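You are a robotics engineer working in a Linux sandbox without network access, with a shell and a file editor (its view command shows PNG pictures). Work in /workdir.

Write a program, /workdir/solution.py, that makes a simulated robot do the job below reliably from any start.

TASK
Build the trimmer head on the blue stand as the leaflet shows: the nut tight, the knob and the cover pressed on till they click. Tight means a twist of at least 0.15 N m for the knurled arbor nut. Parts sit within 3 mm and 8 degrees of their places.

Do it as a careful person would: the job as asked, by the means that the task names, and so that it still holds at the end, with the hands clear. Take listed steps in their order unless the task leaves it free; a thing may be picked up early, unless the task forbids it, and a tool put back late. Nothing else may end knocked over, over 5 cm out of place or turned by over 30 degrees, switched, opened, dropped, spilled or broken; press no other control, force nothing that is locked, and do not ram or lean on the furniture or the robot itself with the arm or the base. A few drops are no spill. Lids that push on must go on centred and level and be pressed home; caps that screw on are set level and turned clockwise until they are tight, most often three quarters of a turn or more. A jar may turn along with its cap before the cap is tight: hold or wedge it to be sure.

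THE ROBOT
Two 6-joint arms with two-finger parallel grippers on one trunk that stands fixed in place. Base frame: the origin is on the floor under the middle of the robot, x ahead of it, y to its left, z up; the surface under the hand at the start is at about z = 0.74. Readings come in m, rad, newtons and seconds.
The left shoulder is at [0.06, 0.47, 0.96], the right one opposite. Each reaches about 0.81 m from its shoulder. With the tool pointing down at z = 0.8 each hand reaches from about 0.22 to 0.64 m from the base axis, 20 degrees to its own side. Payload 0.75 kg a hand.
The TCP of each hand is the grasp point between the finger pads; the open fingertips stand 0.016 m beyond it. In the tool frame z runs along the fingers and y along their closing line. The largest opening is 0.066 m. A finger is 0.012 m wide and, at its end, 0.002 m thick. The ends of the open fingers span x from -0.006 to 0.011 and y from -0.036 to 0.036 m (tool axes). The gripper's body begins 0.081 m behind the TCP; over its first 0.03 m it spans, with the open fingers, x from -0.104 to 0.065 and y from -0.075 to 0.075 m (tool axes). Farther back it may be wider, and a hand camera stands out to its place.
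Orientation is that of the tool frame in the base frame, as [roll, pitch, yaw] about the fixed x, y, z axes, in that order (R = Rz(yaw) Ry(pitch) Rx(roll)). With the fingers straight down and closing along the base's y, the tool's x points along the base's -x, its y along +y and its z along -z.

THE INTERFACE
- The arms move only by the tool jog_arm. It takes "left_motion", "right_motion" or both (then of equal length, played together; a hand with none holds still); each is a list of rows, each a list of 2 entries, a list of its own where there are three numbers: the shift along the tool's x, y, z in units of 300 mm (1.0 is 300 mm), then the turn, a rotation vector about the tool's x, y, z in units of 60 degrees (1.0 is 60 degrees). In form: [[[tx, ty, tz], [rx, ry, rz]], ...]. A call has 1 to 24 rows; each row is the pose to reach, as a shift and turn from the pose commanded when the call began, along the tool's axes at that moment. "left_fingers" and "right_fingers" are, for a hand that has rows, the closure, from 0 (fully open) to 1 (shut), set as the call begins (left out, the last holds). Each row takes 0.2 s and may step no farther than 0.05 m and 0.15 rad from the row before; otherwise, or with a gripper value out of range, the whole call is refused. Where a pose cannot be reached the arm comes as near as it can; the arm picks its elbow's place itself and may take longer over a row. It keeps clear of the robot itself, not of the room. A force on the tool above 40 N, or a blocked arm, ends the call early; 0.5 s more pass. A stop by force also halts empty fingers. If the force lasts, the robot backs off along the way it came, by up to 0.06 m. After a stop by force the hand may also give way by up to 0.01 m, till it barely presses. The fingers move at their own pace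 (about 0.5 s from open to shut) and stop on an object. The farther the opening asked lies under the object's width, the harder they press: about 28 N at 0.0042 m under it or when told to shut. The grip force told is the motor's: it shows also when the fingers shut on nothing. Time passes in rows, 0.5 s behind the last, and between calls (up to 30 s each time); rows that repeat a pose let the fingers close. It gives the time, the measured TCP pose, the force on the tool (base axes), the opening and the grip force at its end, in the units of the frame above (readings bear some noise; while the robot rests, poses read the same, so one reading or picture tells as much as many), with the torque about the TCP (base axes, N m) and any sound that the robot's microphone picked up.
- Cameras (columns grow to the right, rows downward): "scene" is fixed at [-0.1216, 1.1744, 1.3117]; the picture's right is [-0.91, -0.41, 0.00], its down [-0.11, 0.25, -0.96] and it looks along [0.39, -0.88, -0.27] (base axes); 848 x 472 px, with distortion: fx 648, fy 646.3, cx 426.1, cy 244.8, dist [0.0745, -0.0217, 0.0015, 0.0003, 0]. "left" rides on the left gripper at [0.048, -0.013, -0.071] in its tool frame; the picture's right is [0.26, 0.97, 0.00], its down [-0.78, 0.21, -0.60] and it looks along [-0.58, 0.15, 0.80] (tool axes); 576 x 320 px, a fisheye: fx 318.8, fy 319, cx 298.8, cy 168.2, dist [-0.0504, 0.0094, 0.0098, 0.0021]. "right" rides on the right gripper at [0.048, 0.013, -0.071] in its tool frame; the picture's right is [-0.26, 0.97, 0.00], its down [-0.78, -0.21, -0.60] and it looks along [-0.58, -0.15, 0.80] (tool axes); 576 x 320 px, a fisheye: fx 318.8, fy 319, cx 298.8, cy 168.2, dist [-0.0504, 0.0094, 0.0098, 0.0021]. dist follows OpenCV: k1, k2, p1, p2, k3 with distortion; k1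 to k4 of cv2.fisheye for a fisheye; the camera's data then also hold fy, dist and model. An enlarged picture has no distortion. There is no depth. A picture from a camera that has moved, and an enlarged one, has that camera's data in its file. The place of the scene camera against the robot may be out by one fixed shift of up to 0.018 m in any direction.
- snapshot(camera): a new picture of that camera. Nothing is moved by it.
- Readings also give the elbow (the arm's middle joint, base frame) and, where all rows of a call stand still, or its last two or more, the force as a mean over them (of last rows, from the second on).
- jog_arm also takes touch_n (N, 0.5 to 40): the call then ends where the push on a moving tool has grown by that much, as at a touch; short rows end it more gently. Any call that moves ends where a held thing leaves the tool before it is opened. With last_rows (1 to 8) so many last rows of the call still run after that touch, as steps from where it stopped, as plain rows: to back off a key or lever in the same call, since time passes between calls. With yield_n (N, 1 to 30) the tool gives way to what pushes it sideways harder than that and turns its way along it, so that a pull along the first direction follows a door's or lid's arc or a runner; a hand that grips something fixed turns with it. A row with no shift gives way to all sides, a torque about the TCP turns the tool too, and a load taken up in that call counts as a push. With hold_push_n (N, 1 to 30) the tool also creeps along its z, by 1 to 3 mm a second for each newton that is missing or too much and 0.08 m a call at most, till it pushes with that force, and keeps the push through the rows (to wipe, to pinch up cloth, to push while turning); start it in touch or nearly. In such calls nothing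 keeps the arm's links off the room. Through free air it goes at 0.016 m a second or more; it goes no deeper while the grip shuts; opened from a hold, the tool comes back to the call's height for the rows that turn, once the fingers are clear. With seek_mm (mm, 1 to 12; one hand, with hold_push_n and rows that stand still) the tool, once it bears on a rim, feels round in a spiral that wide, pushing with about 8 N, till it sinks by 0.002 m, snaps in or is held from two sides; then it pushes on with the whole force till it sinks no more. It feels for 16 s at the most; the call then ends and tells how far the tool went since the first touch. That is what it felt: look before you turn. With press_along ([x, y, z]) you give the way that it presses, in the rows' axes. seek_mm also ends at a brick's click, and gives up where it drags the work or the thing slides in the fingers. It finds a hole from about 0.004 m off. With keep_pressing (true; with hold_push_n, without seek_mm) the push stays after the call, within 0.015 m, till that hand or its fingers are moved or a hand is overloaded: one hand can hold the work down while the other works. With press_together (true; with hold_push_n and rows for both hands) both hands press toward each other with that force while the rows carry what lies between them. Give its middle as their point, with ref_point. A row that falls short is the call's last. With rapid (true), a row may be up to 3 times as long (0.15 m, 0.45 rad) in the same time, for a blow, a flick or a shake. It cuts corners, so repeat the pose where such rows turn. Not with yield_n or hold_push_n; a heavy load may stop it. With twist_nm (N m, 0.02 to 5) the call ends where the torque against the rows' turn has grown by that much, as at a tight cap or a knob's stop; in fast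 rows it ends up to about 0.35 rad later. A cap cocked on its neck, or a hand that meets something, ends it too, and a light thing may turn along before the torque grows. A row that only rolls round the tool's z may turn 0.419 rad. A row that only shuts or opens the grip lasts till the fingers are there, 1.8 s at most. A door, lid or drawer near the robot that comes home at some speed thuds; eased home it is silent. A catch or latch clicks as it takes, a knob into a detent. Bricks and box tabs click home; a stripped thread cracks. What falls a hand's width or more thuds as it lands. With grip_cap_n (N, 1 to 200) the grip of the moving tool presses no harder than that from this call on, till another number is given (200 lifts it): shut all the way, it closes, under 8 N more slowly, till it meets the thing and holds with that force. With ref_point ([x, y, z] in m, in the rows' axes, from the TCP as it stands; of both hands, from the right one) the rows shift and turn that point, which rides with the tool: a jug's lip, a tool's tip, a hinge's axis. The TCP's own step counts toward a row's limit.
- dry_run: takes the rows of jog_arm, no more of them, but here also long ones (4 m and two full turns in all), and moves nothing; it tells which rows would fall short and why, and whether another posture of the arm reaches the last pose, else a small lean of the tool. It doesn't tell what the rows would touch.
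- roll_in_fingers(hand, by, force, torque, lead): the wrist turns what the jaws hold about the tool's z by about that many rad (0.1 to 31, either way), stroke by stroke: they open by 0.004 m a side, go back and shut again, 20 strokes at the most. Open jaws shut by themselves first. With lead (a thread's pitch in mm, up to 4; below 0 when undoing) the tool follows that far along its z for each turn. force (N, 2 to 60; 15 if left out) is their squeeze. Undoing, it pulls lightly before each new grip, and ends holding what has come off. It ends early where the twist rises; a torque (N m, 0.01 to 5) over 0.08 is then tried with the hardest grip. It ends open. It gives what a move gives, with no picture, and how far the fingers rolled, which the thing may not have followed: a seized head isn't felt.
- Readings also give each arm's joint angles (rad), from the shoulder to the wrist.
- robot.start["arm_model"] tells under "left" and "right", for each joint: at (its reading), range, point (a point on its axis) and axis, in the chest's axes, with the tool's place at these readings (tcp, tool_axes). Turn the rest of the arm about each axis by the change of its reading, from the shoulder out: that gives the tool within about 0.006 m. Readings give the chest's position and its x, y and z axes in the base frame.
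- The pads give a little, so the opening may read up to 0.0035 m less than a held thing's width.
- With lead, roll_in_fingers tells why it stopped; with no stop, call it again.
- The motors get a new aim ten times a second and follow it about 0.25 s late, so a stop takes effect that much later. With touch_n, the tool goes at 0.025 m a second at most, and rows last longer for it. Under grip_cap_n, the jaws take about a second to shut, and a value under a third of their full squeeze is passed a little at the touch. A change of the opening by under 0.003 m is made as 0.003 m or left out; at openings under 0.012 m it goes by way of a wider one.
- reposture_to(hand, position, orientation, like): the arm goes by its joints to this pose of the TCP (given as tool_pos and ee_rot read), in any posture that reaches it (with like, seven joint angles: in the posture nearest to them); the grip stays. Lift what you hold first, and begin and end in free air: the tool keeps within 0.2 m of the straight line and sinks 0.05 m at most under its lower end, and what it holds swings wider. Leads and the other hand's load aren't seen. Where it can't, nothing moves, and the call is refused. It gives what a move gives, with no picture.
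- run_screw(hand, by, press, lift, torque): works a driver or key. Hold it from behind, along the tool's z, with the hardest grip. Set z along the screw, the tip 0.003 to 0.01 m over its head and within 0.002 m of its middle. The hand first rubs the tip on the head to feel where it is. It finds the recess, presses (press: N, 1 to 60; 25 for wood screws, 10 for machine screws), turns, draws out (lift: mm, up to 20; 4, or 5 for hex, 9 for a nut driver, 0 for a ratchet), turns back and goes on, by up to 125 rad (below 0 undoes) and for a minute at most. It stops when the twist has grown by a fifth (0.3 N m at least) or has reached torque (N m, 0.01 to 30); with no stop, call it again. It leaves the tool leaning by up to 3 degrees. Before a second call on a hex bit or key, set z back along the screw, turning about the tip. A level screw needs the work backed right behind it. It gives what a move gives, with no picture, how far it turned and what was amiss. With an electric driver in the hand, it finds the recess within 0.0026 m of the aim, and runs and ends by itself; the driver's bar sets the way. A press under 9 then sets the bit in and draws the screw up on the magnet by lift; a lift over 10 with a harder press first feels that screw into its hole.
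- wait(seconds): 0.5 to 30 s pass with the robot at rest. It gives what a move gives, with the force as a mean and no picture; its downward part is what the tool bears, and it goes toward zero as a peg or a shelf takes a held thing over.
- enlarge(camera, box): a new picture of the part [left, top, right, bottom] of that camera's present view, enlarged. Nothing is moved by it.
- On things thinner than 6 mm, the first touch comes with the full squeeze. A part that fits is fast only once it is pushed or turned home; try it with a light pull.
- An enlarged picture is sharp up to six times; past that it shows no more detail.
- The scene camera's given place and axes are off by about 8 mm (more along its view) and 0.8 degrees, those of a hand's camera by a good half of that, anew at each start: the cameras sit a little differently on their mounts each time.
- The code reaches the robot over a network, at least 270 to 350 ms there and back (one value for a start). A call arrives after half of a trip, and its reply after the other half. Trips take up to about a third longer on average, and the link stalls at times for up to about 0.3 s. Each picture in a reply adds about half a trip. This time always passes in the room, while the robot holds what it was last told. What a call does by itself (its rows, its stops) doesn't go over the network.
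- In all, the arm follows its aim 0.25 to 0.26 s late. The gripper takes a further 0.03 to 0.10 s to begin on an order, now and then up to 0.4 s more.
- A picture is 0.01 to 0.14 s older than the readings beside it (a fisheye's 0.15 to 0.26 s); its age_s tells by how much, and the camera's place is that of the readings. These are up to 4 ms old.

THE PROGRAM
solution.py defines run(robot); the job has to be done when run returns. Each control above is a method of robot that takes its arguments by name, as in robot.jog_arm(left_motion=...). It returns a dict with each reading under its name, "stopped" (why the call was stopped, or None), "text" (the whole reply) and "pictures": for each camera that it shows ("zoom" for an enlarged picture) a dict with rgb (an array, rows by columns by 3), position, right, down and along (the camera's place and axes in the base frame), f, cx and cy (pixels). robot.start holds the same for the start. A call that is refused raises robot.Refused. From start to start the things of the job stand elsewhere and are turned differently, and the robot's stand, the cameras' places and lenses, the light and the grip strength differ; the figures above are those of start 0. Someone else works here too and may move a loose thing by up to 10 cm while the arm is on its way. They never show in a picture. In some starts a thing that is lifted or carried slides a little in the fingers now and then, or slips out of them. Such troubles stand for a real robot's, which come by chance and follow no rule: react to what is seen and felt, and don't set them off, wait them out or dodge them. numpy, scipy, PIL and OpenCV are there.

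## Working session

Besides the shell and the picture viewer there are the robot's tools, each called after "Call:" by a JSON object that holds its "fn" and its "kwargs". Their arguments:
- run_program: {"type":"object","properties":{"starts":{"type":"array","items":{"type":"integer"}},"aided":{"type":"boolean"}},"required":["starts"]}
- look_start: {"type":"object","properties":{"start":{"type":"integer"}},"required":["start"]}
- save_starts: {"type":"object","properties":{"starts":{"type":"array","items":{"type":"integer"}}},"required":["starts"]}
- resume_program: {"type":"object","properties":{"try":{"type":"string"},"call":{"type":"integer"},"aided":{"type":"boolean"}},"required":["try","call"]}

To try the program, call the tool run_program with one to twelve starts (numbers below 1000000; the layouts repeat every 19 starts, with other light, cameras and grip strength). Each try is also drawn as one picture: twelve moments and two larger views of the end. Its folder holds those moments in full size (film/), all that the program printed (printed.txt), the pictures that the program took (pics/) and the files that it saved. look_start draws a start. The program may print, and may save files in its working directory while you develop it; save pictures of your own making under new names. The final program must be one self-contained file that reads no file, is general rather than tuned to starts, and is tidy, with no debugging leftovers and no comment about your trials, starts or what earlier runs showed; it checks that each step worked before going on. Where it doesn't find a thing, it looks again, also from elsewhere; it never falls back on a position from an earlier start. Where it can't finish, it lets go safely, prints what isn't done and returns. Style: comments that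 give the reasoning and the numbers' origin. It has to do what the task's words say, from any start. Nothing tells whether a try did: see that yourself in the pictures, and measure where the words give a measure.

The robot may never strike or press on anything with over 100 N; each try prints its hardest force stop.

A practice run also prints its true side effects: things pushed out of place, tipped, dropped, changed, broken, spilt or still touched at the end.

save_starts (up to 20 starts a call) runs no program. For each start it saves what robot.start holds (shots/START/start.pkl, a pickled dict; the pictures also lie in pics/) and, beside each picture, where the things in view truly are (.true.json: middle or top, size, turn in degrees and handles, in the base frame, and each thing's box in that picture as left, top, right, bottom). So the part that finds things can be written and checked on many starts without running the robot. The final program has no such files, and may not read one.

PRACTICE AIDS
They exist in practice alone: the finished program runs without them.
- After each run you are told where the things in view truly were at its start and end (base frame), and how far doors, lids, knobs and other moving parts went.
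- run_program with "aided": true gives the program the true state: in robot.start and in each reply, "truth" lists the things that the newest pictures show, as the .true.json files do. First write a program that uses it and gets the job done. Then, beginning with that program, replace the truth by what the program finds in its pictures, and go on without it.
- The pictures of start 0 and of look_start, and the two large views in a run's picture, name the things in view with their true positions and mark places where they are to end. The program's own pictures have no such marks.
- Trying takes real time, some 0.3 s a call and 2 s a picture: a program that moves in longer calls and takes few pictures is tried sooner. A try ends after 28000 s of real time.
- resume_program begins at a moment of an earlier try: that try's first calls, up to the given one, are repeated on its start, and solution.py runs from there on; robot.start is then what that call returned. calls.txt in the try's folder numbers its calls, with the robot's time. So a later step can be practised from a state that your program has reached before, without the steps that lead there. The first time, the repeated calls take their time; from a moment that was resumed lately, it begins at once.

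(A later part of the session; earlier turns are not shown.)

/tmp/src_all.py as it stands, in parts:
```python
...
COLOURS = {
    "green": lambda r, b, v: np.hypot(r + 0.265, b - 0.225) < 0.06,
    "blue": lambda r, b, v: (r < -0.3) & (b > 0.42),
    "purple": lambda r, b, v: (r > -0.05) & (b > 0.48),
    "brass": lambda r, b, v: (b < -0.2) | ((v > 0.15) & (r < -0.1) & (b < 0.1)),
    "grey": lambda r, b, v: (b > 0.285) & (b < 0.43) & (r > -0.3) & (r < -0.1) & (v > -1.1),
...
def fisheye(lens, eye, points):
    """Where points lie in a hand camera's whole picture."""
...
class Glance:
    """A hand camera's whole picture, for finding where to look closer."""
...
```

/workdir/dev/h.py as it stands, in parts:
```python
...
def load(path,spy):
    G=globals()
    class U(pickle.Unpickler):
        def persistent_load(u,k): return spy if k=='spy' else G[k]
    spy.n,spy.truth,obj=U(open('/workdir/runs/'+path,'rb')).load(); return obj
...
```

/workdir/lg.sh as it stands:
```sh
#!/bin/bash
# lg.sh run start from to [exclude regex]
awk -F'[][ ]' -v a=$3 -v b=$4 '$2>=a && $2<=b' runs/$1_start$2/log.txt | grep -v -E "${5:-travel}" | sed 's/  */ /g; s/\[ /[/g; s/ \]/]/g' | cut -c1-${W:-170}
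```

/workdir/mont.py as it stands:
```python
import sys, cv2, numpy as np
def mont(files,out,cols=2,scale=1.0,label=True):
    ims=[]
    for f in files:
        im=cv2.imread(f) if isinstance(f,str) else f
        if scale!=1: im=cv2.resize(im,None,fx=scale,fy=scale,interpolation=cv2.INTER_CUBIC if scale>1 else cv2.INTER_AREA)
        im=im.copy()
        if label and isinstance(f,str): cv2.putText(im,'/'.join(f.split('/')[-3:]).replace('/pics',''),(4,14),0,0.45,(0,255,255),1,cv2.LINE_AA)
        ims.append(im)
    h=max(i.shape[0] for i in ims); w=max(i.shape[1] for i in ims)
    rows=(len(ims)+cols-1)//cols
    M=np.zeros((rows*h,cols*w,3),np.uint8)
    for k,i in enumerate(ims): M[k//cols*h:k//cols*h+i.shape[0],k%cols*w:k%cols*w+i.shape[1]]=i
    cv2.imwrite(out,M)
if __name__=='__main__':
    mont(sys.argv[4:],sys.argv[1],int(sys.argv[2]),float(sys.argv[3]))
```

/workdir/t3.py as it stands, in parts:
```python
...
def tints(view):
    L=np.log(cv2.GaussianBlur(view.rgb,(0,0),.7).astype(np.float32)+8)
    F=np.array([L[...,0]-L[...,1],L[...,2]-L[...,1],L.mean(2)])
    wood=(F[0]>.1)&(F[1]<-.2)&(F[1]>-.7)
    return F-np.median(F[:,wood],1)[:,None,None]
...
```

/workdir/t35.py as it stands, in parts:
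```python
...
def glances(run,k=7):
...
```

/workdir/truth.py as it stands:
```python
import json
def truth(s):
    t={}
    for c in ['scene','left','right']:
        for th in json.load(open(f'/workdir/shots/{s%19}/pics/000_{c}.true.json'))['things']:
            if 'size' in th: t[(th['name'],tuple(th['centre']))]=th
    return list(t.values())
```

Call:
{"fn": "run_program", "kwargs": {"starts": [584,573,578,574,570,571,575,577,583,572,586,588]}}

```text
start 584: the program ran to its end; ended at 1314 s after 581 calls; force stops 0; side effects: none; picture: runs/036_start584/film.png
truly, at the start (base frame, m): arbor stand middle [0.536, 0.024, 0.766], turned 45.0 degrees; head housing middle [0.735, 0.17, 0.769], turned -177.0 degrees; line eyelet middle [0.606, 0.266, 0.759], turned -142.0 degrees; line eyelet middle [0.595, 0.183, 0.759], turned 119.0 degrees; clamp washer middle [0.63, 0.295, 0.758], turned -122.0 degrees; bump spring middle [0.427, -0.088, 0.763], turned -154.0 degrees; wound line spool middle [0.509, -0.121, 0.774], turned -35.0 degrees; knurled arbor nut middle [0.551, 0.192, 0.757], turned -21.0 degrees; bump knob middle [0.297, -0.215, 0.76], turned 168.0 degrees; head cover middle [0.416, -0.263, 0.761], turned 139.0 degrees; spool board middle [0.425, -0.175, 0.744], turned -121.0 degrees; housing board middle [0.648, 0.214, 0.748], turned -122.0 degrees
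truly, at the end (base frame, m): arbor stand middle [0.536, 0.024, 0.766], turned 32.0 degrees; head housing middle [0.536, 0.024, 0.791], turned -148.0 degrees; line eyelet middle [0.498, 0.0, 0.793], turned -148.0 degrees; line eyelet middle [0.574, 0.048, 0.793], turned 32.0 degrees; clamp washer middle [0.536, 0.024, 0.776], turned -165.0 degrees; bump spring middle [0.535, 0.025, 0.792], turned -106.0 degrees; wound line spool middle [0.535, 0.025, 0.807], turned 48.0 degrees; knurled arbor nut middle [0.536, 0.024, 0.786], turned -82.0 degrees; bump knob middle [0.535, 0.025, 0.835], turned 76.0 degrees; head cover middle [0.536, 0.024, 0.817], turned -91.0 degrees; green work t-shirt middle [0.523, -0.564, 0.8], its own corners (two of the hem, then the upper outer ends) [[0.596, -0.509, 0.747], [0.56, -0.535, 0.746], [0.523, -0.477, 0.763], [0.54, -0.48, 0.746]], the middle of its top edge [0.507, -0.576, 0.841], 10% lying open; small laundry basket middle [0.516, -0.568, 0.785], turned -121.0 degrees; spool board middle [0.425, -0.175, 0.744], turned -121.0 degrees
 shover40[-79  60]+++++++++ shovel11[ 98 -69] T=1314 n=581 cpu=85

start 573: the program ran to its end; ended at 1286 s after 574 calls; force stops 0; side effects: none; picture: runs/036_start573/film.png
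truly, at the start (base frame, m): arbor stand middle [0.478, -0.036, 0.766], turned 93.0 degrees; head housing middle [0.54, 0.22, 0.77], turned 73.0 degrees; line eyelet middle [0.531, 0.118, 0.759], turned 72.0 degrees; line eyelet middle [0.391, 0.119, 0.759], turned -130.0 degrees; clamp washer middle [0.393, 0.262, 0.758], turned -86.0 degrees; bump spring middle [0.397, -0.198, 0.763], turned 42.0 degrees; wound line spool middle [0.566, -0.155, 0.774], turned -78.0 degrees; knurled arbor nut middle [0.443, 0.098, 0.757], turned -72.0 degrees; bump knob middle [0.415, -0.262, 0.76], turned 79.0 degrees; head cover middle [0.537, -0.328, 0.761], turned 121.0 degrees; housing board middle [0.455, 0.205, 0.748], turned -86.0 degrees; spool board middle [0.484, -0.254, 0.744], turned -86.0 degrees
truly, at the end (base frame, m): arbor stand middle [0.475, -0.037, 0.766], turned 96.0 degrees; head housing middle [0.475, -0.036, 0.791], turned 95.0 degrees; line eyelet middle [0.47, 0.008, 0.793], turned 95.0 degrees; line eyelet middle [0.479, -0.082, 0.793], turned 95.0 degrees; clamp washer middle [0.475, -0.036, 0.776], turned 179.0 degrees; bump spring middle [0.474, -0.036, 0.792], turned 36.0 degrees; wound line spool middle [0.473, -0.037, 0.807], turned -67.0 degrees; knurled arbor nut middle [0.475, -0.037, 0.786], turned -52.0 degrees; bump knob middle [0.473, -0.037, 0.835], turned 60.0 degrees; head cover middle [0.475, -0.036, 0.817], turned 156.0 degrees; spool board middle [0.484, -0.254, 0.744], turned -86.0 degrees; housing board middle [0.455, 0.205, 0.748], turned -86.0 degrees
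 shover20[-70 -10]++++ eye:l0 _0+++++ shover6[79  3] T=1286 n=574 cpu=87

start 578: the program ran to its end; ended at 1348 s after 594 calls; force stops 0; side effects: none; picture: runs/036_start578/film.png
truly, at the start (base frame, m): arbor stand middle [0.49, -0.019, 0.766], turned -101.0 degrees; head housing middle [0.602, 0.26, 0.77], turned -15.0 degrees; line eyelet middle [0.611, 0.137, 0.759], turned 153.0 degrees; line eyelet middle [0.515, 0.076, 0.75], turned 83.0 degrees; clamp washer middle [0.495, 0.269, 0.758], turned -100.0 degrees; bump spring middle [0.395, -0.144, 0.763], turned 19.0 degrees; wound line spool middle [0.52, -0.156, 0.774], turned 157.0 degrees; knurled arbor nut middle [0.504, 0.188, 0.757], turned -124.0 degrees; bump knob middle [0.356, -0.272, 0.758], turned 30.0 degrees; head cover middle [0.479, -0.372, 0.761], turned -35.0 degrees; housing board middle [0.541, 0.199, 0.748], turned -100.0 degrees; spool board middle [0.457, -0.253, 0.744], turned -100.0 degrees
truly, at the end (base frame, m): arbor stand middle [0.49, -0.023, 0.766], turned -99.0 degrees; head housing middle [0.491, -0.023, 0.791], turned -98.0 degrees; line eyelet middle [0.484, -0.067, 0.793], turned 82.0 degrees; line eyelet middle [0.497, 0.022, 0.793], turned 82.0 degrees; clamp washer middle [0.49, -0.023, 0.776], turned -179.0 degrees; bump spring middle [0.489, -0.024, 0.792], turned 30.0 degrees; wound line spool middle [0.489, -0.024, 0.807], turned 174.0 degrees; knurled arbor nut middle [0.49, -0.023, 0.786], turned -180.0 degrees; bump knob middle [0.489, -0.024, 0.835], turned -96.0 degrees; head cover middle [0.491, -0.023, 0.817], turned 43.0 degrees; spool board middle [0.457, -0.253, 0.744], turned -100.0 degrees
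 shovel30[-100  -20]++++ eye:l30F _30+++++ shover11[118  25] T=1348 n=594 cpu=98

start 574: the program ran to its end; ended at 1411 s after 620 calls; force stops 0; side effects: none; picture: runs/036_start574/film.png
truly, at the start (base frame, m): arbor stand middle [0.554, 0.057, 0.766], turned 129.0 degrees; head housing middle [0.605, 0.345, 0.768], turned -75.0 degrees; line eyelet middle [0.445, 0.379, 0.759], turned 24.0 degrees; line eyelet middle [0.435, 0.019, 0.75], turned -100.0 degrees; clamp washer middle [0.444, 0.336, 0.758], turned -86.0 degrees; bump spring middle [0.43, -0.257, 0.763], turned 104.0 degrees; wound line spool middle [0.601, -0.111, 0.773], turned -63.0 degrees; knurled arbor nut middle [0.459, 0.188, 0.757], turned 123.0 degrees; bump knob middle [0.414, -0.056, 0.757], turned -96.0 degrees; head cover middle [0.561, -0.283, 0.759], turned 97.0 degrees; spool board middle [0.501, -0.176, 0.744], turned -91.0 degrees; housing board middle [0.505, 0.28, 0.748], turned -86.0 degrees
truly, at the end (base frame, m): arbor stand middle [0.552, 0.056, 0.766], turned 126.0 degrees; head housing middle [0.552, 0.056, 0.791], turned -52.0 degrees; line eyelet middle [0.579, 0.02, 0.793], turned -52.0 degrees; line eyelet middle [0.523, 0.092, 0.793], turned -52.0 degrees; clamp washer middle [0.551, 0.056, 0.776], turned -167.0 degrees; bump spring middle [0.551, 0.056, 0.792], turned -146.0 degrees; wound line spool middle [0.55, 0.056, 0.807], turned -57.0 degrees; knurled arbor nut middle [0.552, 0.056, 0.786], turned 99.0 degrees; bump knob middle [0.55, 0.056, 0.835], turned -135.0 degrees; head cover middle [0.552, 0.056, 0.817], turned -144.0 degrees; housing board middle [0.505, 0.28, 0.748], turned -86.0 degrees
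 eye:l20 _20 shovel30[-130    0]++++ eye:l0F _0+++++ shovel18[140  -4] T=1411 n=620 cpu=89

start 570: the program ran to its end; ended at 1328 s after 602 calls; force stops 0; side effects: none; picture: runs/036_start570/film.png
truly, at the start (base frame, m): arbor stand middle [0.446, 0.034, 0.766], turned -2.0 degrees; head housing middle [0.525, 0.275, 0.77], turned -133.0 degrees; line eyelet middle [0.324, 0.24, 0.745], turned 158.0 degrees; line eyelet middle [0.327, 0.016, 0.75], turned -173.0 degrees; clamp washer middle [0.43, 0.35, 0.758], turned -114.0 degrees; bump spring middle [0.346, -0.144, 0.763], turned 82.0 degrees; wound line spool middle [0.445, -0.171, 0.774], turned 46.0 degrees; knurled arbor nut middle [0.449, 0.172, 0.757], turned -102.0 degrees; bump knob middle [0.287, -0.103, 0.757], turned -65.0 degrees; head cover middle [0.413, -0.292, 0.761], turned -100.0 degrees; housing board middle [0.458, 0.272, 0.748], turned -114.0 degrees; spool board middle [0.376, -0.194, 0.744], turned -97.0 degrees; trimmer head leaflet middle [0.694, -0.037, 0.873], turned -93.0 degrees; grey work shorts middle [0.737, 0.519, 0.78], its own corners (two of the hem, then the upper outer ends) [[0.691, 0.471, 0.747], [0.787, 0.42, 0.746], [0.811, 0.607, 0.747], [0.677, 0.554, 0.746]], the middle of its top edge [0.665, 0.618, 0.746], 20% lying open; small laundry basket middle [0.739, 0.519, 0.785], turned -97.0 degrees
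truly, at the end (base frame, m): arbor stand middle [0.444, 0.032, 0.766], turned -2.0 degrees; head housing middle [0.444, 0.032, 0.791], turned 178.0 degrees; line eyelet middle [0.398, 0.034, 0.793], turned -2.0 degrees; line eyelet middle [0.489, 0.031, 0.793], turned 178.0 degrees; clamp washer middle [0.444, 0.032, 0.776], turned 177.0 degrees; bump spring middle [0.443, 0.033, 0.792], turned 38.0 degrees; wound line spool middle [0.443, 0.032, 0.807], turned 27.0 degrees; knurled arbor nut middle [0.444, 0.032, 0.786], turned -122.0 degrees; bump knob middle [0.443, 0.032, 0.835], turned -164.0 degrees; head cover middle [0.444, 0.032, 0.817], turned -1.0 degrees; green work t-shirt middle [0.611, -0.506, 0.8], its own corners (two of the hem, then the upper outer ends) [[0.656, -0.427, 0.747], [0.634, -0.465, 0.746], [0.577, -0.426, 0.763], [0.594, -0.423, 0.746]], the middle of its top edge [0.601, -0.524, 0.841], 10% lying open; housing board middle [0.458, 0.272, 0.748], turned -114.0 degrees; small laundry basket middle [0.606, -0.512, 0.785], turned -97.0 degrees; spool board middle [0.376, -0.194, 0.744], turned -97.0 degrees
 shovel20[-40  19]+++ eye:l0F _0 eye:l45F _45++++++ shovel6[ 50 -19] T=1328 n=602 cpu=88

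start 571: the program ran to its end; ended at 1355 s after 599 calls; force stops 0; side effects: none; picture: runs/036_start571/film.png
truly, at the start (base frame, m): arbor stand middle [0.508, -0.002, 0.766], turned 177.0 degrees; head housing middle [0.499, 0.142, 0.77], turned 179.0 degrees; line eyelet middle [0.331, 0.199, 0.749], turned -101.0 degrees; line eyelet middle [0.421, 0.128, 0.75], turned -49.0 degrees; clamp washer middle [0.388, 0.309, 0.758], turned -92.0 degrees; bump spring middle [0.342, -0.307, 0.763], turned -42.0 degrees; wound line spool middle [0.528, -0.148, 0.772], turned -130.0 degrees; knurled arbor nut middle [0.376, 0.072, 0.748], turned -169.0 degrees; bump knob middle [0.353, -0.104, 0.76], turned 176.0 degrees; head cover middle [0.447, -0.287, 0.761], turned -177.0 degrees; housing board middle [0.443, 0.247, 0.748], turned -92.0 degrees; spool board middle [0.426, -0.213, 0.744], turned -92.0 degrees; trimmer head leaflet middle [0.706, -0.016, 0.873], turned -90.0 degrees
truly, at the end (base frame, m): arbor stand middle [0.508, -0.003, 0.766], turned 176.0 degrees; head housing middle [0.509, -0.004, 0.791], turned 176.0 degrees; line eyelet middle [0.553, -0.007, 0.793], turned -4.0 degrees; line eyelet middle [0.463, -0.001, 0.793], turned 176.0 degrees; clamp washer middle [0.508, -0.003, 0.776], turned 165.0 degrees; bump spring middle [0.507, -0.003, 0.792], turned -15.0 degrees; wound line spool middle [0.507, -0.004, 0.807], turned -163.0 degrees; knurled arbor nut middle [0.508, -0.003, 0.786], turned -179.0 degrees; bump knob middle [0.507, -0.004, 0.835], turned 173.0 degrees; head cover middle [0.509, -0.004, 0.817], turned -147.0 degrees; housing board middle [0.443, 0.247, 0.748], turned -92.0 degrees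; spool board middle [0.426, -0.213, 0.744], turned -92.0 degrees
 shovel30[-150  -10]++++ eye:l0 _0+++++ shover6[160  22] T=1355 n=599 cpu=105

start 575: the program ran to its end; ended at 1907 s after 838 calls; force stops 0; side effects: none; picture: runs/036_start575/film.png
truly, at the start (base frame, m): arbor stand middle [0.56, 0.057, 0.766], turned 104.0 degrees; head housing middle [0.52, 0.361, 0.769], turned 168.0 degrees; line eyelet middle [0.56, 0.213, 0.745], turned 110.0 degrees; line eyelet middle [0.427, 0.099, 0.75], turned 134.0 degrees; clamp washer middle [0.368, 0.332, 0.758], turned -77.0 degrees; bump spring middle [0.498, -0.08, 0.763], turned 98.0 degrees; wound line spool middle [0.585, -0.101, 0.774], turned -80.0 degrees; knurled arbor nut middle [0.416, 0.157, 0.748], turned 140.0 degrees; bump knob middle [0.472, -0.162, 0.76], turned 103.0 degrees; head cover middle [0.625, -0.217, 0.761], turned 176.0 degrees; housing board middle [0.438, 0.287, 0.748], turned -77.0 degrees
truly, at the end (base frame, m): arbor stand middle [0.556, 0.054, 0.766], turned 106.0 degrees; head housing middle [0.555, 0.054, 0.791], turned 104.0 degrees; line eyelet middle [0.544, 0.098, 0.793], turned 104.0 degrees; line eyelet middle [0.566, 0.011, 0.793], turned -76.0 degrees; clamp washer middle [0.555, 0.055, 0.776], turned 47.0 degrees; bump spring middle [0.554, 0.054, 0.792], turned 147.0 degrees; wound line spool middle [0.554, 0.055, 0.807], turned -62.0 degrees; knurled arbor nut middle [0.556, 0.054, 0.786], turned 150.0 degrees; bump knob middle [0.554, 0.055, 0.835], turned 158.0 degrees; head cover middle [0.555, 0.054, 0.817], turned -135.0 degrees; housing board middle [0.437, 0.294, 0.748], turned -79.0 degrees
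 eye:l0F _1 shovel30[-150  -10]+ was:l10 !285 fingers did not close on t!+ nut:l10 !331 fingers met something on t! nut:l10 !344 fingers met something on t! nut:l10 !357 fingers met something on t! nut:l10 !372 fingers met something on t!+ eye:l10E !474 fingers met something on t! eye:l10F _10 eye:l45F _45++++++ shovel26[160  11] T=1907 n=838 cpu=142

start 577: the program ran to its end; ended at 1469 s after 627 calls; force stops 0; side effects: none; picture: runs/036_start577/film.png
truly, at the start (base frame, m): arbor stand middle [0.491, -0.013, 0.766], turned -174.0 degrees; head housing middle [0.507, 0.311, 0.769], turned 1.0 degrees; line eyelet middle [0.363, 0.217, 0.759], turned 134.0 degrees; line eyelet middle [0.448, 0.146, 0.759], turned 95.0 degrees; clamp washer middle [0.352, 0.276, 0.758], turned -78.0 degrees; bump spring middle [0.401, -0.126, 0.753], turned -145.0 degrees; wound line spool middle [0.541, -0.161, 0.774], turned -72.0 degrees; knurled arbor nut middle [0.394, 0.001, 0.748], turned 85.0 degrees; bump knob middle [0.458, -0.24, 0.76], turned -166.0 degrees; head cover middle [0.537, -0.339, 0.761], turned 7.0 degrees; housing board middle [0.422, 0.23, 0.748], turned -78.0 degrees; spool board middle [0.527, -0.229, 0.744], turned -72.0 degrees
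truly, at the end (base frame, m): arbor stand middle [0.489, -0.016, 0.766], turned -175.0 degrees; head housing middle [0.489, -0.015, 0.791], turned -174.0 degrees; line eyelet middle [0.534, -0.011, 0.793], turned 6.0 degrees; line eyelet middle [0.443, -0.02, 0.793], turned 6.0 degrees; clamp washer middle [0.489, -0.015, 0.776], turned 176.0 degrees; bump spring middle [0.487, -0.015, 0.792], turned -54.0 degrees; wound line spool middle [0.487, -0.016, 0.807], turned -58.0 degrees; knurled arbor nut middle [0.489, -0.016, 0.786], turned 89.0 degrees; bump knob middle [0.487, -0.016, 0.835], turned -144.0 degrees; head cover middle [0.489, -0.015, 0.817], turned 38.0 degrees; housing board middle [0.422, 0.23, 0.748], turned -78.0 degrees; spool board middle [0.527, -0.229, 0.744], turned -72.0 degrees
 nut:r10 _10 shovel30[-90 -20]+++++ spr:r35 _55++++ shover11[105  21] T=1469 n=627 cpu=88

start 583: the program ran to its end; ended at 1388 s after 623 calls; force stops 0; side effects: none; picture: runs/036_start583/film.png
truly, at the start (base frame, m): arbor stand middle [0.468, 0.041, 0.766], turned -99.0 degrees; head housing middle [0.528, 0.201, 0.768], turned 45.0 degrees; line eyelet middle [0.45, 0.39, 0.75], turned -93.0 degrees; line eyelet middle [0.362, 0.194, 0.759], turned 174.0 degrees; clamp washer middle [0.374, 0.32, 0.758], turned -93.0 degrees; bump spring middle [0.425, -0.134, 0.763], turned 89.0 degrees; wound line spool middle [0.509, -0.1, 0.774], turned 9.0 degrees; knurled arbor nut middle [0.43, 0.213, 0.757], turned 152.0 degrees; bump knob middle [0.329, -0.229, 0.758], turned 42.0 degrees; head cover middle [0.485, -0.231, 0.761], turned -174.0 degrees; housing board middle [0.429, 0.257, 0.748], turned -93.0 degrees; spool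 board middle [0.426, -0.189, 0.744], turned -91.0 degrees
truly, at the end (base frame, m): arbor stand middle [0.473, 0.041, 0.766], turned -103.0 degrees; head housing middle [0.473, 0.042, 0.791], turned 76.0 degrees; line eyelet middle [0.483, 0.086, 0.793], turned 76.0 degrees; line eyelet middle [0.462, -0.002, 0.793], turned -104.0 degrees; wound line spool middle [0.472, 0.042, 0.807], turned 25.0 degrees; knurled arbor nut middle [0.473, 0.041, 0.786], turned 132.0 degrees; bump knob middle [0.472, 0.042, 0.835], turned -74.0 degrees; head cover middle [0.473, 0.042, 0.817], turned -165.0 degrees; housing board middle [0.429, 0.257, 0.748], turned -93.0 degrees; spool board middle [0.426, -0.189, 0.744], turned -91.0 degrees
 shovel20[-70   0]++ nut:l10 !193 nut slipped out of the fin! nut:l10 !216 nut slipped out of the fin!+ eye:l20F _20++++++ shovel6[87  1] T=1388 n=623 cpu=101

start 572: the program ran to its end; ended at 1317 s after 557 calls; force stops 0; side effects: none; picture: runs/036_start572/film.png
truly, at the start (base frame, m): arbor stand middle [0.417, -0.171, 0.766], turned -162.0 degrees; head housing middle [0.562, 0.063, 0.77], turned 157.0 degrees; line eyelet middle [0.398, 0.085, 0.75], turned -60.0 degrees; line eyelet middle [0.416, -0.014, 0.759], turned -121.0 degrees; clamp washer middle [0.473, 0.131, 0.758], turned -120.0 degrees; bump spring middle [0.266, -0.328, 0.763], turned 82.0 degrees; wound line spool middle [0.366, -0.342, 0.774], turned -85.0 degrees; knurled arbor nut middle [0.394, 0.035, 0.757], turned 112.0 degrees; bump knob middle [0.304, -0.258, 0.76], turned -134.0 degrees; head cover middle [0.26, -0.467, 0.759], turned 79.0 degrees; housing board middle [0.492, 0.05, 0.748], turned -120.0 degrees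; trimmer head leaflet middle [0.612, -0.287, 0.873], turned -118.0 degrees; spool board middle [0.259, -0.347, 0.744], turned -120.0 degrees
truly, at the end (base frame, m): arbor stand middle [0.416, -0.171, 0.766], turned -162.0 degrees; head housing middle [0.417, -0.171, 0.791], turned 18.0 degrees; line eyelet middle [0.461, -0.158, 0.793], turned -163.0 degrees; line eyelet middle [0.374, -0.185, 0.793], turned -162.0 degrees; clamp washer middle [0.417, -0.171, 0.776], turned -171.0 degrees; bump spring middle [0.416, -0.171, 0.792], turned 86.0 degrees; wound line spool middle [0.416, -0.171, 0.807], turned -86.0 degrees; knurled arbor nut middle [0.416, -0.171, 0.786], turned 118.0 degrees; bump knob middle [0.416, -0.171, 0.835], turned -137.0 degrees; head cover middle [0.417, -0.171, 0.817], turned 54.0 degrees; spool board middle [0.259, -0.347, 0.744], turned -120.0 degrees; green work t-shirt middle [0.361, -0.735, 0.8], its own corners (two of the hem, then the upper outer ends) [[0.433, -0.679, 0.747], [0.398, -0.705, 0.746], [0.36, -0.648, 0.763], [0.378, -0.651, 0.746]], the middle of its top edge [0.345, -0.747, 0.841], 10% lying open; small laundry basket middle [0.354, -0.738, 0.785], turned -120.0 degrees; trimmer head leaflet middle [0.612, -0.287, 0.873], turned -118.0 degrees
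 hou:l30 _30+ was:l0 _1++++++++ T=1317 n=557 cpu=89

start 586: the program ran to its end; ended at 1277 s after 555 calls; force stops 0; side effects: none; picture: runs/036_start586/film.png
truly, at the start (base frame, m): arbor stand middle [0.449, -0.105, 0.766], turned 89.0 degrees; head housing middle [0.484, 0.133, 0.77], turned -124.0 degrees; line eyelet middle [0.382, 0.145, 0.759], turned -163.0 degrees; line eyelet middle [0.387, 0.057, 0.759], turned 157.0 degrees; clamp washer middle [0.401, 0.214, 0.758], turned -102.0 degrees; bump spring middle [0.303, -0.37, 0.763], turned -109.0 degrees; wound line spool middle [0.463, -0.252, 0.774], turned -107.0 degrees; knurled arbor nut middle [0.326, -0.045, 0.748], turned 152.0 degrees; bump knob middle [0.319, -0.221, 0.76], turned -79.0 degrees; head cover middle [0.436, -0.365, 0.761], turned -93.0 degrees; spool board middle [0.383, -0.303, 0.744], turned -103.0 degrees; housing board middle [0.445, 0.143, 0.748], turned -102.0 degrees
truly, at the end (base frame, m): arbor stand middle [0.448, -0.105, 0.766], turned 89.0 degrees; head housing middle [0.448, -0.105, 0.791], turned -92.0 degrees; line eyelet middle [0.447, -0.15, 0.793], turned 88.0 degrees; line eyelet middle [0.45, -0.059, 0.793], turned 88.0 degrees; clamp washer middle [0.447, -0.105, 0.776], turned 169.0 degrees; bump spring middle [0.447, -0.105, 0.792], turned -101.0 degrees; wound line spool middle [0.448, -0.106, 0.807], turned -156.0 degrees; knurled arbor nut middle [0.448, -0.105, 0.786], turned 119.0 degrees; bump knob middle [0.448, -0.106, 0.835], turned -100.0 degrees; head cover middle [0.448, -0.105, 0.817], turned -92.0 degrees; spool board middle [0.383, -0.303, 0.744], turned -103.0 degrees; green work t-shirt middle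 [0.574, -0.642, 0.8], its own corners (two of the hem, then the upper outer ends) [[0.624, -0.566, 0.747], [0.599, -0.602, 0.746], [0.545, -0.56, 0.763], [0.562, -0.557, 0.746]], the middle of its top edge [0.562, -0.658, 0.841], 10% lying open; small laundry basket middle [0.568, -0.648, 0.785], turned -102.0 degrees
+ was:l0 _1++ eye:l0 _0++++++ T=1277 n=555 cpu=79

start 588: the program ran to its end; ended at 1155 s after 496 calls; force stops 0; side effects: none; picture: runs/036_start588/film.png
truly, at the start (base frame, m): arbor stand middle [0.386, -0.009, 0.766], turned 12.0 degrees; head housing middle [0.463, 0.306, 0.77], turned -178.0 degrees; line eyelet middle [0.469, 0.193, 0.759], turned 48.0 degrees; line eyelet middle [0.394, 0.125, 0.75], turned -139.0 degrees; clamp washer middle [0.315, 0.297, 0.758], turned -77.0 degrees; bump spring middle [0.496, -0.2, 0.763], turned 139.0 degrees; wound line spool middle [0.534, -0.09, 0.774], turned 180.0 degrees; knurled arbor nut middle [0.337, 0.154, 0.757], turned -36.0 degrees; bump knob middle [0.412, -0.224, 0.76], turned 168.0 degrees; head cover middle [0.556, -0.294, 0.761], turned 127.0 degrees; housing board middle [0.384, 0.251, 0.748], turned -77.0 degrees; spool board middle [0.484, -0.198, 0.744], turned -77.0 degrees; trimmer head leaflet middle [0.699, 0.051, 0.873], turned -75.0 degrees
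truly, at the end (base frame, m): arbor stand middle [0.385, -0.008, 0.766], turned 12.0 degrees; head housing middle [0.385, -0.008, 0.791], turned 11.0 degrees; line eyelet middle [0.43, 0.0, 0.793], turned 11.0 degrees; line eyelet middle [0.341, -0.017, 0.793], turned -169.0 degrees; clamp washer middle [0.385, -0.008, 0.776], turned 168.0 degrees; bump spring middle [0.386, -0.008, 0.792], turned 159.0 degrees; wound line spool middle [0.385, -0.009, 0.807], turned -171.0 degrees; knurled arbor nut middle [0.385, -0.008, 0.786], turned -70.0 degrees; bump knob middle [0.385, -0.009, 0.835], turned 157.0 degrees; head cover middle [0.385, -0.008, 0.817], turned 163.0 degrees; housing board middle [0.384, 0.251, 0.748], turned -77.0 degrees; grey work shorts middle [0.593, 0.594, 0.78], its own corners (two of the hem, then the upper outer ends) [[0.566, 0.533, 0.747], [0.673, 0.518, 0.746], [0.632, 0.702, 0.747], [0.524, 0.607, 0.746]], the middle of its top edge [0.491, 0.663, 0.746], 20% lying open; small laundry basket middle [0.595, 0.595, 0.785], turned -77.0 degrees; spool board middle [0.484, -0.198, 0.744], turned -77.0 degrees
+++++++++ T=1155 n=496 cpu=66
```

```bash
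cd /workdir && mkdir -p keep && cp -r src keep/src036; grep calib runs/036_start575/log.txt | sed 's/  */ /g' | cut -c1-150 | tail -14;  W=330 ./lg.sh 036 575 262 390 "fits|travel|roll"; W=330 ./lg.sh 036 575 455 490 "fits|travel|roll"
```

```text
[9 17] calib sta0.82/618 [0.]
[11 21] calib sta0.83/608 [0.3 0.3]
[13 24] calib sta0.87/616 [0.6 0.1 0.5]
[15 28] calib sta0.81/615 [0.6 0.1 0.6 0. ]
[17 32] calib sta0.85/630 [0.6 0.1 0.6 0.2 0.3]
[19 35] calib sta0.80/629 [0.6 0.1 0.6 0.1 0.4 0.2]
[25 53] calib sta0.81/607 [0.7 0.1 0.6 0.2 0.4 0.2 0. ]
[27 58] calib sta0.83/622 [0.7 0.1 0.6 0.2 0.4 0.2 0.2 0.2]
[29 61] calib sta0.84/625 [0.7 0.1 0.6 0.2 0.4 0.2 0.2 0.2 0.2]
[31 65] calib sta0.80/612 [0.7 0.1 0.6 0.2 0.4 0.2 0.7 0.2 0.2 0.8]
[33 69] calib sta0.78/623 [0.7 0.1 0.6 0.2 0.4 0.2 1.1 0.2 0.3 0.6 0.5]
[35 73] calib sta0.77/633 [0.7 0.1 0.6 0.2 0.4 0.2 1.1 0.2 0.3 0.6 0.7 0.3]
[35 73] calib [0.7 0.1 0.6 0.2 0.4 0.2 1.1 0.2 0.3 0.6 0.7 0.3]
[265 657] lower |[0.1 0.3 26.4] F1 |[1.5 -0. 24.6] F0 |[0.3 0.8 19.3] F2 |[0.1 0.7 15.] F1 |[0.6 -0.2 9.2] F0 |[0.4 -0.1 4.7] F2 |[0.6 -0.8 1.5] F1 |[0.7 -1. 0.1] F2 |[0.6 -1.2 -0.2] F5
[270 664] see l sta0.69/307 sta0.69/318 d [0.1 -0.5 0.5 -0.1 -0. -1.1] 
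[271 664] see l hou0.83/477 hou0.83/477 d [0. 0.2 -0. -0. 0.1 -1.2] 
[271 664] MOUNTED housing [0.2 -0.1 30.] tilt 0.1 yaw -1.2
[273 671] see l was0.80/177 d [0. 0.3 -0.1 -0. 0. 0.] 
[273 671] ## was:l10
[275 675] see l was0.79/182 d [0.5 -0.5 -0.1 -0. -0. 0.] 
[283 694] lower |[0. 0.6 12.5] F1 |[0.3 0.1 11.] F2 |[-0.2 0.2 8.4] F2 |[1.2 0.2 5.9] F2 |[1.4 -0.2 3.2] F0 |[1.8 -0.3 -0.] F1
[284 696] grip 38.5 33.4 [-1.6 1. 0.]
[285 697] ## !285 fingers did not close on t!
[288 703] see l was0.81/181 d [-0. 0.1 0.2 0. 0. 0.] 
[288 703] ## was:l10
[290 709] see l was0.83/176 d [0.3 -0.7 0.1 -0. 0. -0.] 
[298 728] lower |[0.7 -0. 14.3] F1 |[0.4 -0. 12.9] F2 |[1.2 -0.1 9.9] F2 |[1. -0.1 6.2] F1 |[1.1 0.2 2.9] F1 |[-0.4 0.5 -1.1] F1
[299 729] grip 30.8 32.7 [-2.8 -0.5 1.9]
[301 731] held was0.86/172 d [0.3 0.1 0.7 -0.3 -0.2 0.1] w 30.8 
[301 731] ## >10
[303 737] see l sta0.73/488 d [0.3 0. -0.2 0.2 0. -0.] 
[305 740] held was0.87/176 d [0.1 -0. -0.1 -0.1 0. 0.] w 30.8 
[312 757] lower |[-0.5 1.2 21.9] F-1 |[-0.8 1. 18.2] F1 |[-0.7 0.2 15.1] F1 |[-0.3 0.2 13.4] F2 |[-0.6 0.8 10.9] F0 |[-0.9 0.3 8.7] F1 |[-0.4 0.7 6.] F-0
[317 765] see l sta0.73/685 sta0.73/685 d [-0.7 0.3 0. -0.1 0. 0.] 
[318 765] see l was0.88/151 d [-0.2 0.9 0.3 -0. -0. 0.] 
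[318 765] MOUNTED washer [0. -0. 35.] tilt 0.0 yaw 18.6
[320 769] see l nut0.84/152 d [-0.2 0.1 0.3 -0. 0. -0.] ends 41
[320 769] ## nut:l10
[322 773] see l nut0.81/162 d [0.5 -0.4 -0.7 -0. -0.1 0.] ends 69
[331 794] lower |[-1.9 0.7 21.8] F1 |[-0.9 0.4 17.1] F1 |[-0.4 -0.5 13.9] F2 |[-0.7 1.1 9.5] F2 |[-0.8 0.5 5.6] F2 |[0.4 -0.8 5.1] F3 |[1.9 -1.9 5.] F7
[331 794] ## !331 fingers met something on t!
[334 798] see l nut0.82/154 d [-0.1 0.3 0.2 0. 0. -0.] ends 63
[334 798] ## nut:l10
[336 803] see l nut0.72/162 d [0.5 -0.4 -0.6 -0.1 0. -0.] ends 61
[344 821] lower |[-0.4 0.2 18.6] F0 |[-0.3 0.1 14.6] F0 |[-0.3 -0.5 12.4] F0 |[-0.2 -0.2 8.5] F0 |[0.6 0.1 5.7] F2 |[0.9 -0.8 5.6] F5
[344 821] ## !344 fingers met something on t!
[347 826] see l nut0.82/155 d [-1. 0.7 0.8 0.1 -0. -0.] ends 60
[347 826] ## nut:l10
[349 830] see l nut0.83/161 d [0.8 -0.2 -0.2 0.1 0. -0.] ends 64
[357 849] lower |[-0.4 0.6 16.] F2 |[-0.2 -0.1 12.9] F1 |[-0.5 -0. 10.] F1 |[-0.7 0.2 7.3] F2 |[0.1 0.1 5.2] F2 |[0.8 -0.6 5.] F6
[357 849] ## !357 fingers met something on t!
[360 854] see l nut0.81/157 d [-0.4 0.1 0.2 -0.1 -0.1 -0.] ends 63
[360 854] ## nut:l10
[362 860] see l nut0.78/158 d [0.7 -0.5 -0.3 -0.1 0.2 -0.] ends 56
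[372 883] lower |[1.1 -0.9 21.9] F-1 |[0.9 -0.7 20.8] F2 |[-0.1 0.8 16.8] F1 |[-0.1 -0.1 13.6] F1 |[1.3 -1.3 12.1] F2 |[-0.9 0. 7.6] F2 |[-0.1 0.2 4.9] F1 |[1.1 -0.5 4.8] F5
[372 883] ## !372 fingers met something on t!
[375 889] see l nut0.83/155 d [-0.5 0.7 0.2 0.1 -0.1 0.] ends 60
[375 889] ## nut:l10
[377 893] see l nut0.72/162 d [0.5 -0.8 0.2 -0.1 0. -0.] ends 64
[387 916] lower |[-1.2 1. 18.4] F1 |[-0.2 -0.5 17.2] F2 |[-1.6 1.4 13.5] F1 |[1.5 -0.3 11.8] F0 |[-0.2 -0.5 8.8] F3 |[0.6 0.1 5.8] F1 |[1.1 0.2 3.2] F1 |[-0.1 0.3 -0.] F2
[388 918] grip 18.7 32.7 [-1.1 -1.1 0.3]
[390 920] held nut0.89/130 d [0.2 -0. 1.4 -0. -0.3 0.] w 18.7 
[390 920] ## >10
[455 1064] grip 18.7 32.6 [-4.3 6.3 -0.2]
[461 1073] see l sta0.73/689 sta0.73/689 d [-0. -0.1 -0.1 -0. -0. -0.] 
[462 1073] see l nut0.83/141 d [-0.4 0.7 1.8 0. 0. 0.] ends 51
[462 1073] MOUNTED nut [-0. 0. 38.] tilt 0.0 yaw -70.7
[464 1079] see l eye0.77/221 d [0.2 -0.2 -0.2 0. 0. 0.1] ends 12
[464 1079] ## eye:l10E
[466 1089] see l eye0.79/195 d [0.2 -0.7 -0.5 -0.1 0. 0.1] ends 5
[474 1108] lower |[-2.3 -0.2 13.4] F-1 |[-1.5 0.6 13.6] F0 |[-1.4 -1. 11.7] F2 |[0.3 -0.3 8.6] F1 |[0.6 -0.7 7.4] F3 |[1.3 -1.2 7.2] F6
[474 1108] ## !474 fingers met something on t!
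[477 1113] see l eye0.76/226 d [-0.1 0.5 -0. 0.1 -0. 0.1] ends 16
[477 1113] ## eye:l10F
[479 1122] see l eye0.63/205 eye0.62/203 eye0.62/204 d [0.2 0. 0.2 -0.1 0. -0.2] ends 28
[490 1153] lower |[-2.6 1.1 12.] F-0 |[-0.5 -0.2 11.4] F-1 |[-0.4 -0.2 9.] F1 |[-1.4 0. 5.3] F1 |[-1.6 -0.3 1.2] F3 |[-1.6 -0.1 -1.3] F2 |[0.5 -1.2 -1.4] F2 |[1.3 -1.6 -1.6] F3 |[1.2 -1.7 -1.7] F5
```

```bash
cd /workdir && grep boards runs/036_start575/log.txt; cat > t38.py <<'E'
from t35 import *
G=glances('036_start575'); rows=[]
for g in G[:3]:
    r,b,v=g.tints; im=g.lens['rgb'][:,:,::-1].copy(); m=COLOURS['green'](r,b,v); im2=im.copy(); im2[m]=(0,255,0)
    h=np.histogram2d(b.ravel(),r.ravel(),(320,400),((-.6,.68),(-.8,.8)))[0]; h=cv2.cvtColor(np.clip(np.log1p(h)*40,0,255).astype(np.uint8),cv2.COLOR_GRAY2BGR)
    cv2.circle(h,(int((-.265+.8)*250),int((.225+.6)*250)),int(.06*250),(0,255,0))
    rows.append(np.hstack([im,im2,h]))
cv2.imwrite('m.png',np.vstack(rows))
E
python3 t38.py
```

```text
[87 218]   boards [(array([177.7, 217. ]), array([ 564.9, -161.3]), 10)] []
```

View /workdir/m.png

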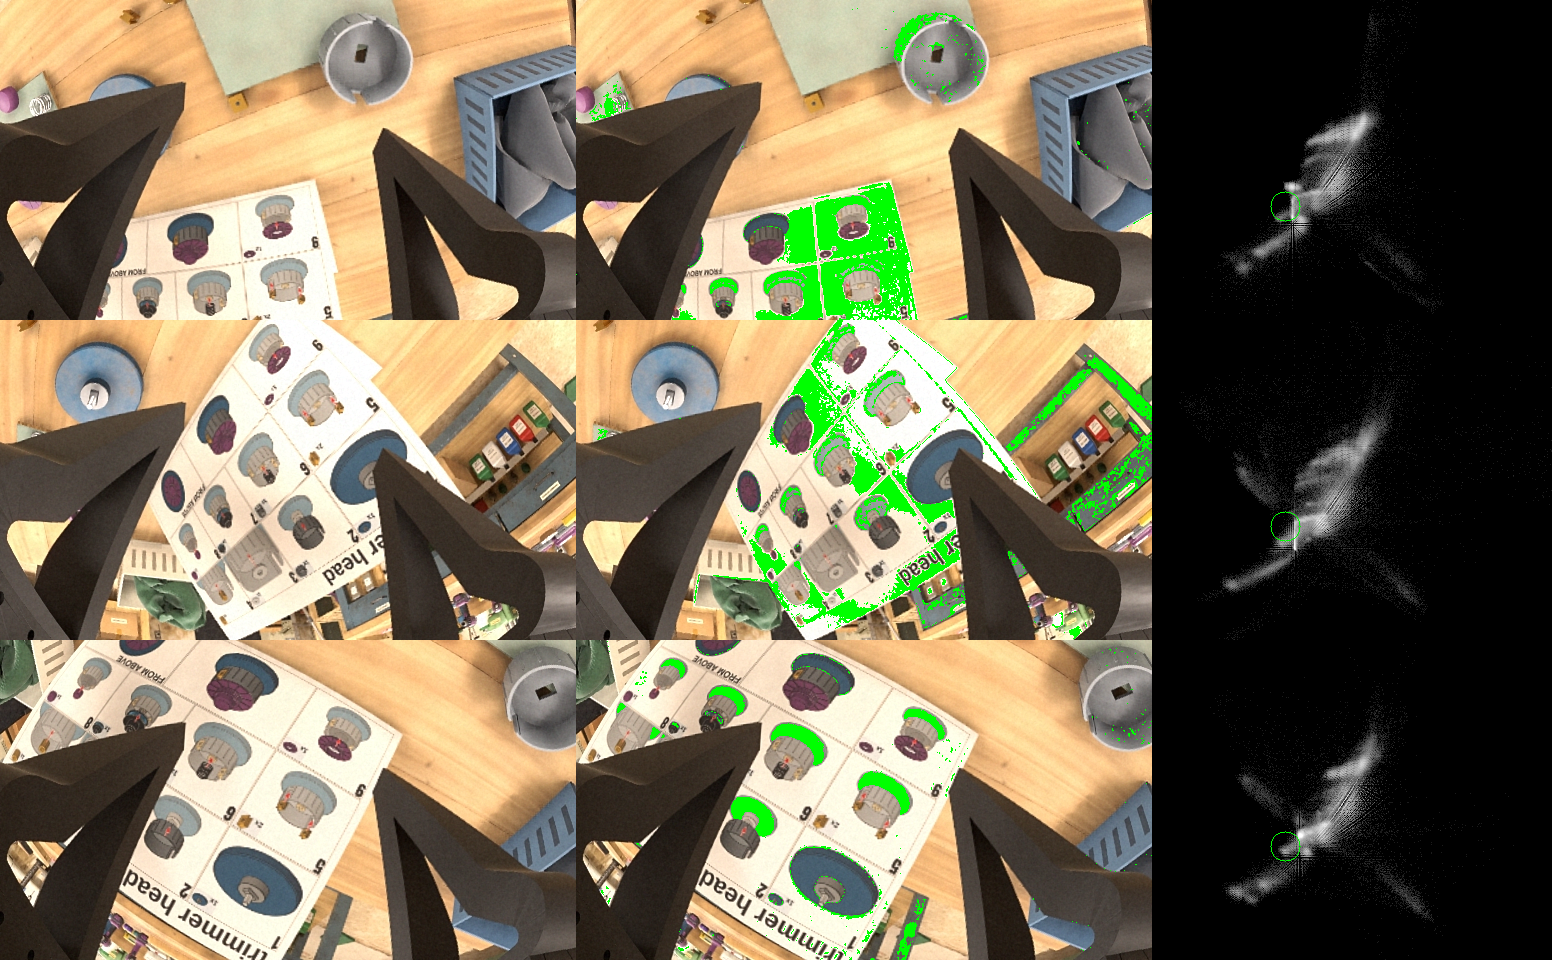

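```bash
cd /workdir && cat > t39.py <<'E'
from t35 import *
D={}
for d in sorted(glob.glob('runs/03[123456]_*')):
    run=d[5:]; D[run]=[(dict(g.lens,rgb=cv2.imencode('.png',g.lens['rgb'])[1]),g.eye,np.packbits(g.free)) for g in glances(run)]
pickle.dump(D,open('glances.pkl','wb'))
E
python3 t39.py; cat > gl.py <<'E'
from dv import *
D=pickle.load(open('/workdir/glances.pkl','rb'))
def gls(run):
    out=[]
    for lens,eye,free in D[run]:
        g=Glance(dict(lens,rgb=cv2.imdecode(lens['rgb'],1)),eye,[]); g.free=np.unpackbits(free).reshape(320,576); out.append(g)
    return out
def lay(run): return truth(int(run.split('start')[1])%19)
E
cat > t40.py <<'E'
from gl import *
Hb=0;Hl=0;Ho=0; M=[]
def hist(g,P,clip=250):
    uv=fisheye(g.lens,g.eye,P).astype(int); uv=uv[(uv>=0).all(1)&(uv<[576,320]).all(1)]; uv=uv[(g.free[uv[:,1],uv[:,0]]>0)]
    ok=g.lens['rgb'][uv[:,1],uv[:,0]].max(1)<clip; t=g.tints[:,uv[ok,1],uv[ok,0]]
    return np.histogram2d(t[1],t[0],(500,500),((-.05,.45),(-.4,.1)))[0],t,ok
for run in D:
    for g in gls(run):
        for th in lay(run):
            c=np.array(th['centre'])
            if 'board' in th['name']:
                h,t,ok=hist(g,c+np.random.uniform(-.06,.06,(1500,3))*[1,1,0]); Hb=Hb+h
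                if len(ok)>700: M.append(np.r_[np.median(t,1),ok.mean()])
            if 'leaflet' in th['name']: Hl=Hl+hist(g,c+np.random.uniform(-.08,.08,(1500,3))*[0,1,.6]-[.02,0,.06])[0]
M=np.array(M); print(np.percentile(np.c_[M,M[:,0]+.5*M[:,1],M[:,0]+.7*M[:,1]],[0,1,5,50,95,99,100],axis=0))
im=np.dstack([0*Hb,np.log1p(Hb)*45,np.log1p(Hl)*55]).clip(0,255).astype(np.uint8)
for k in range(0,500,100): im[k+50]=im[:,k]=(255,100,100)
cv2.imwrite('m.png',cv2.resize(im,None,fx=1.6,fy=1.6))
E
python3 t40.py
```

```text
[[-0.282   0.1509 -0.3472  0.982  -0.1669 -0.1253]
 [-0.2781  0.1904 -0.2247  0.99   -0.1639 -0.1221]
 [-0.2745  0.201  -0.1481  0.9987 -0.1616 -0.1188]
 [-0.2624  0.2235  0.0391  1.     -0.1518 -0.1073]
 [-0.2411  0.2419  0.2244  1.     -0.1309 -0.0838]
 [-0.2278  0.2542  0.3573  1.     -0.1079 -0.0614]
 [-0.2018  0.3115  0.5442  1.     -0.0577  0.0017]]
```

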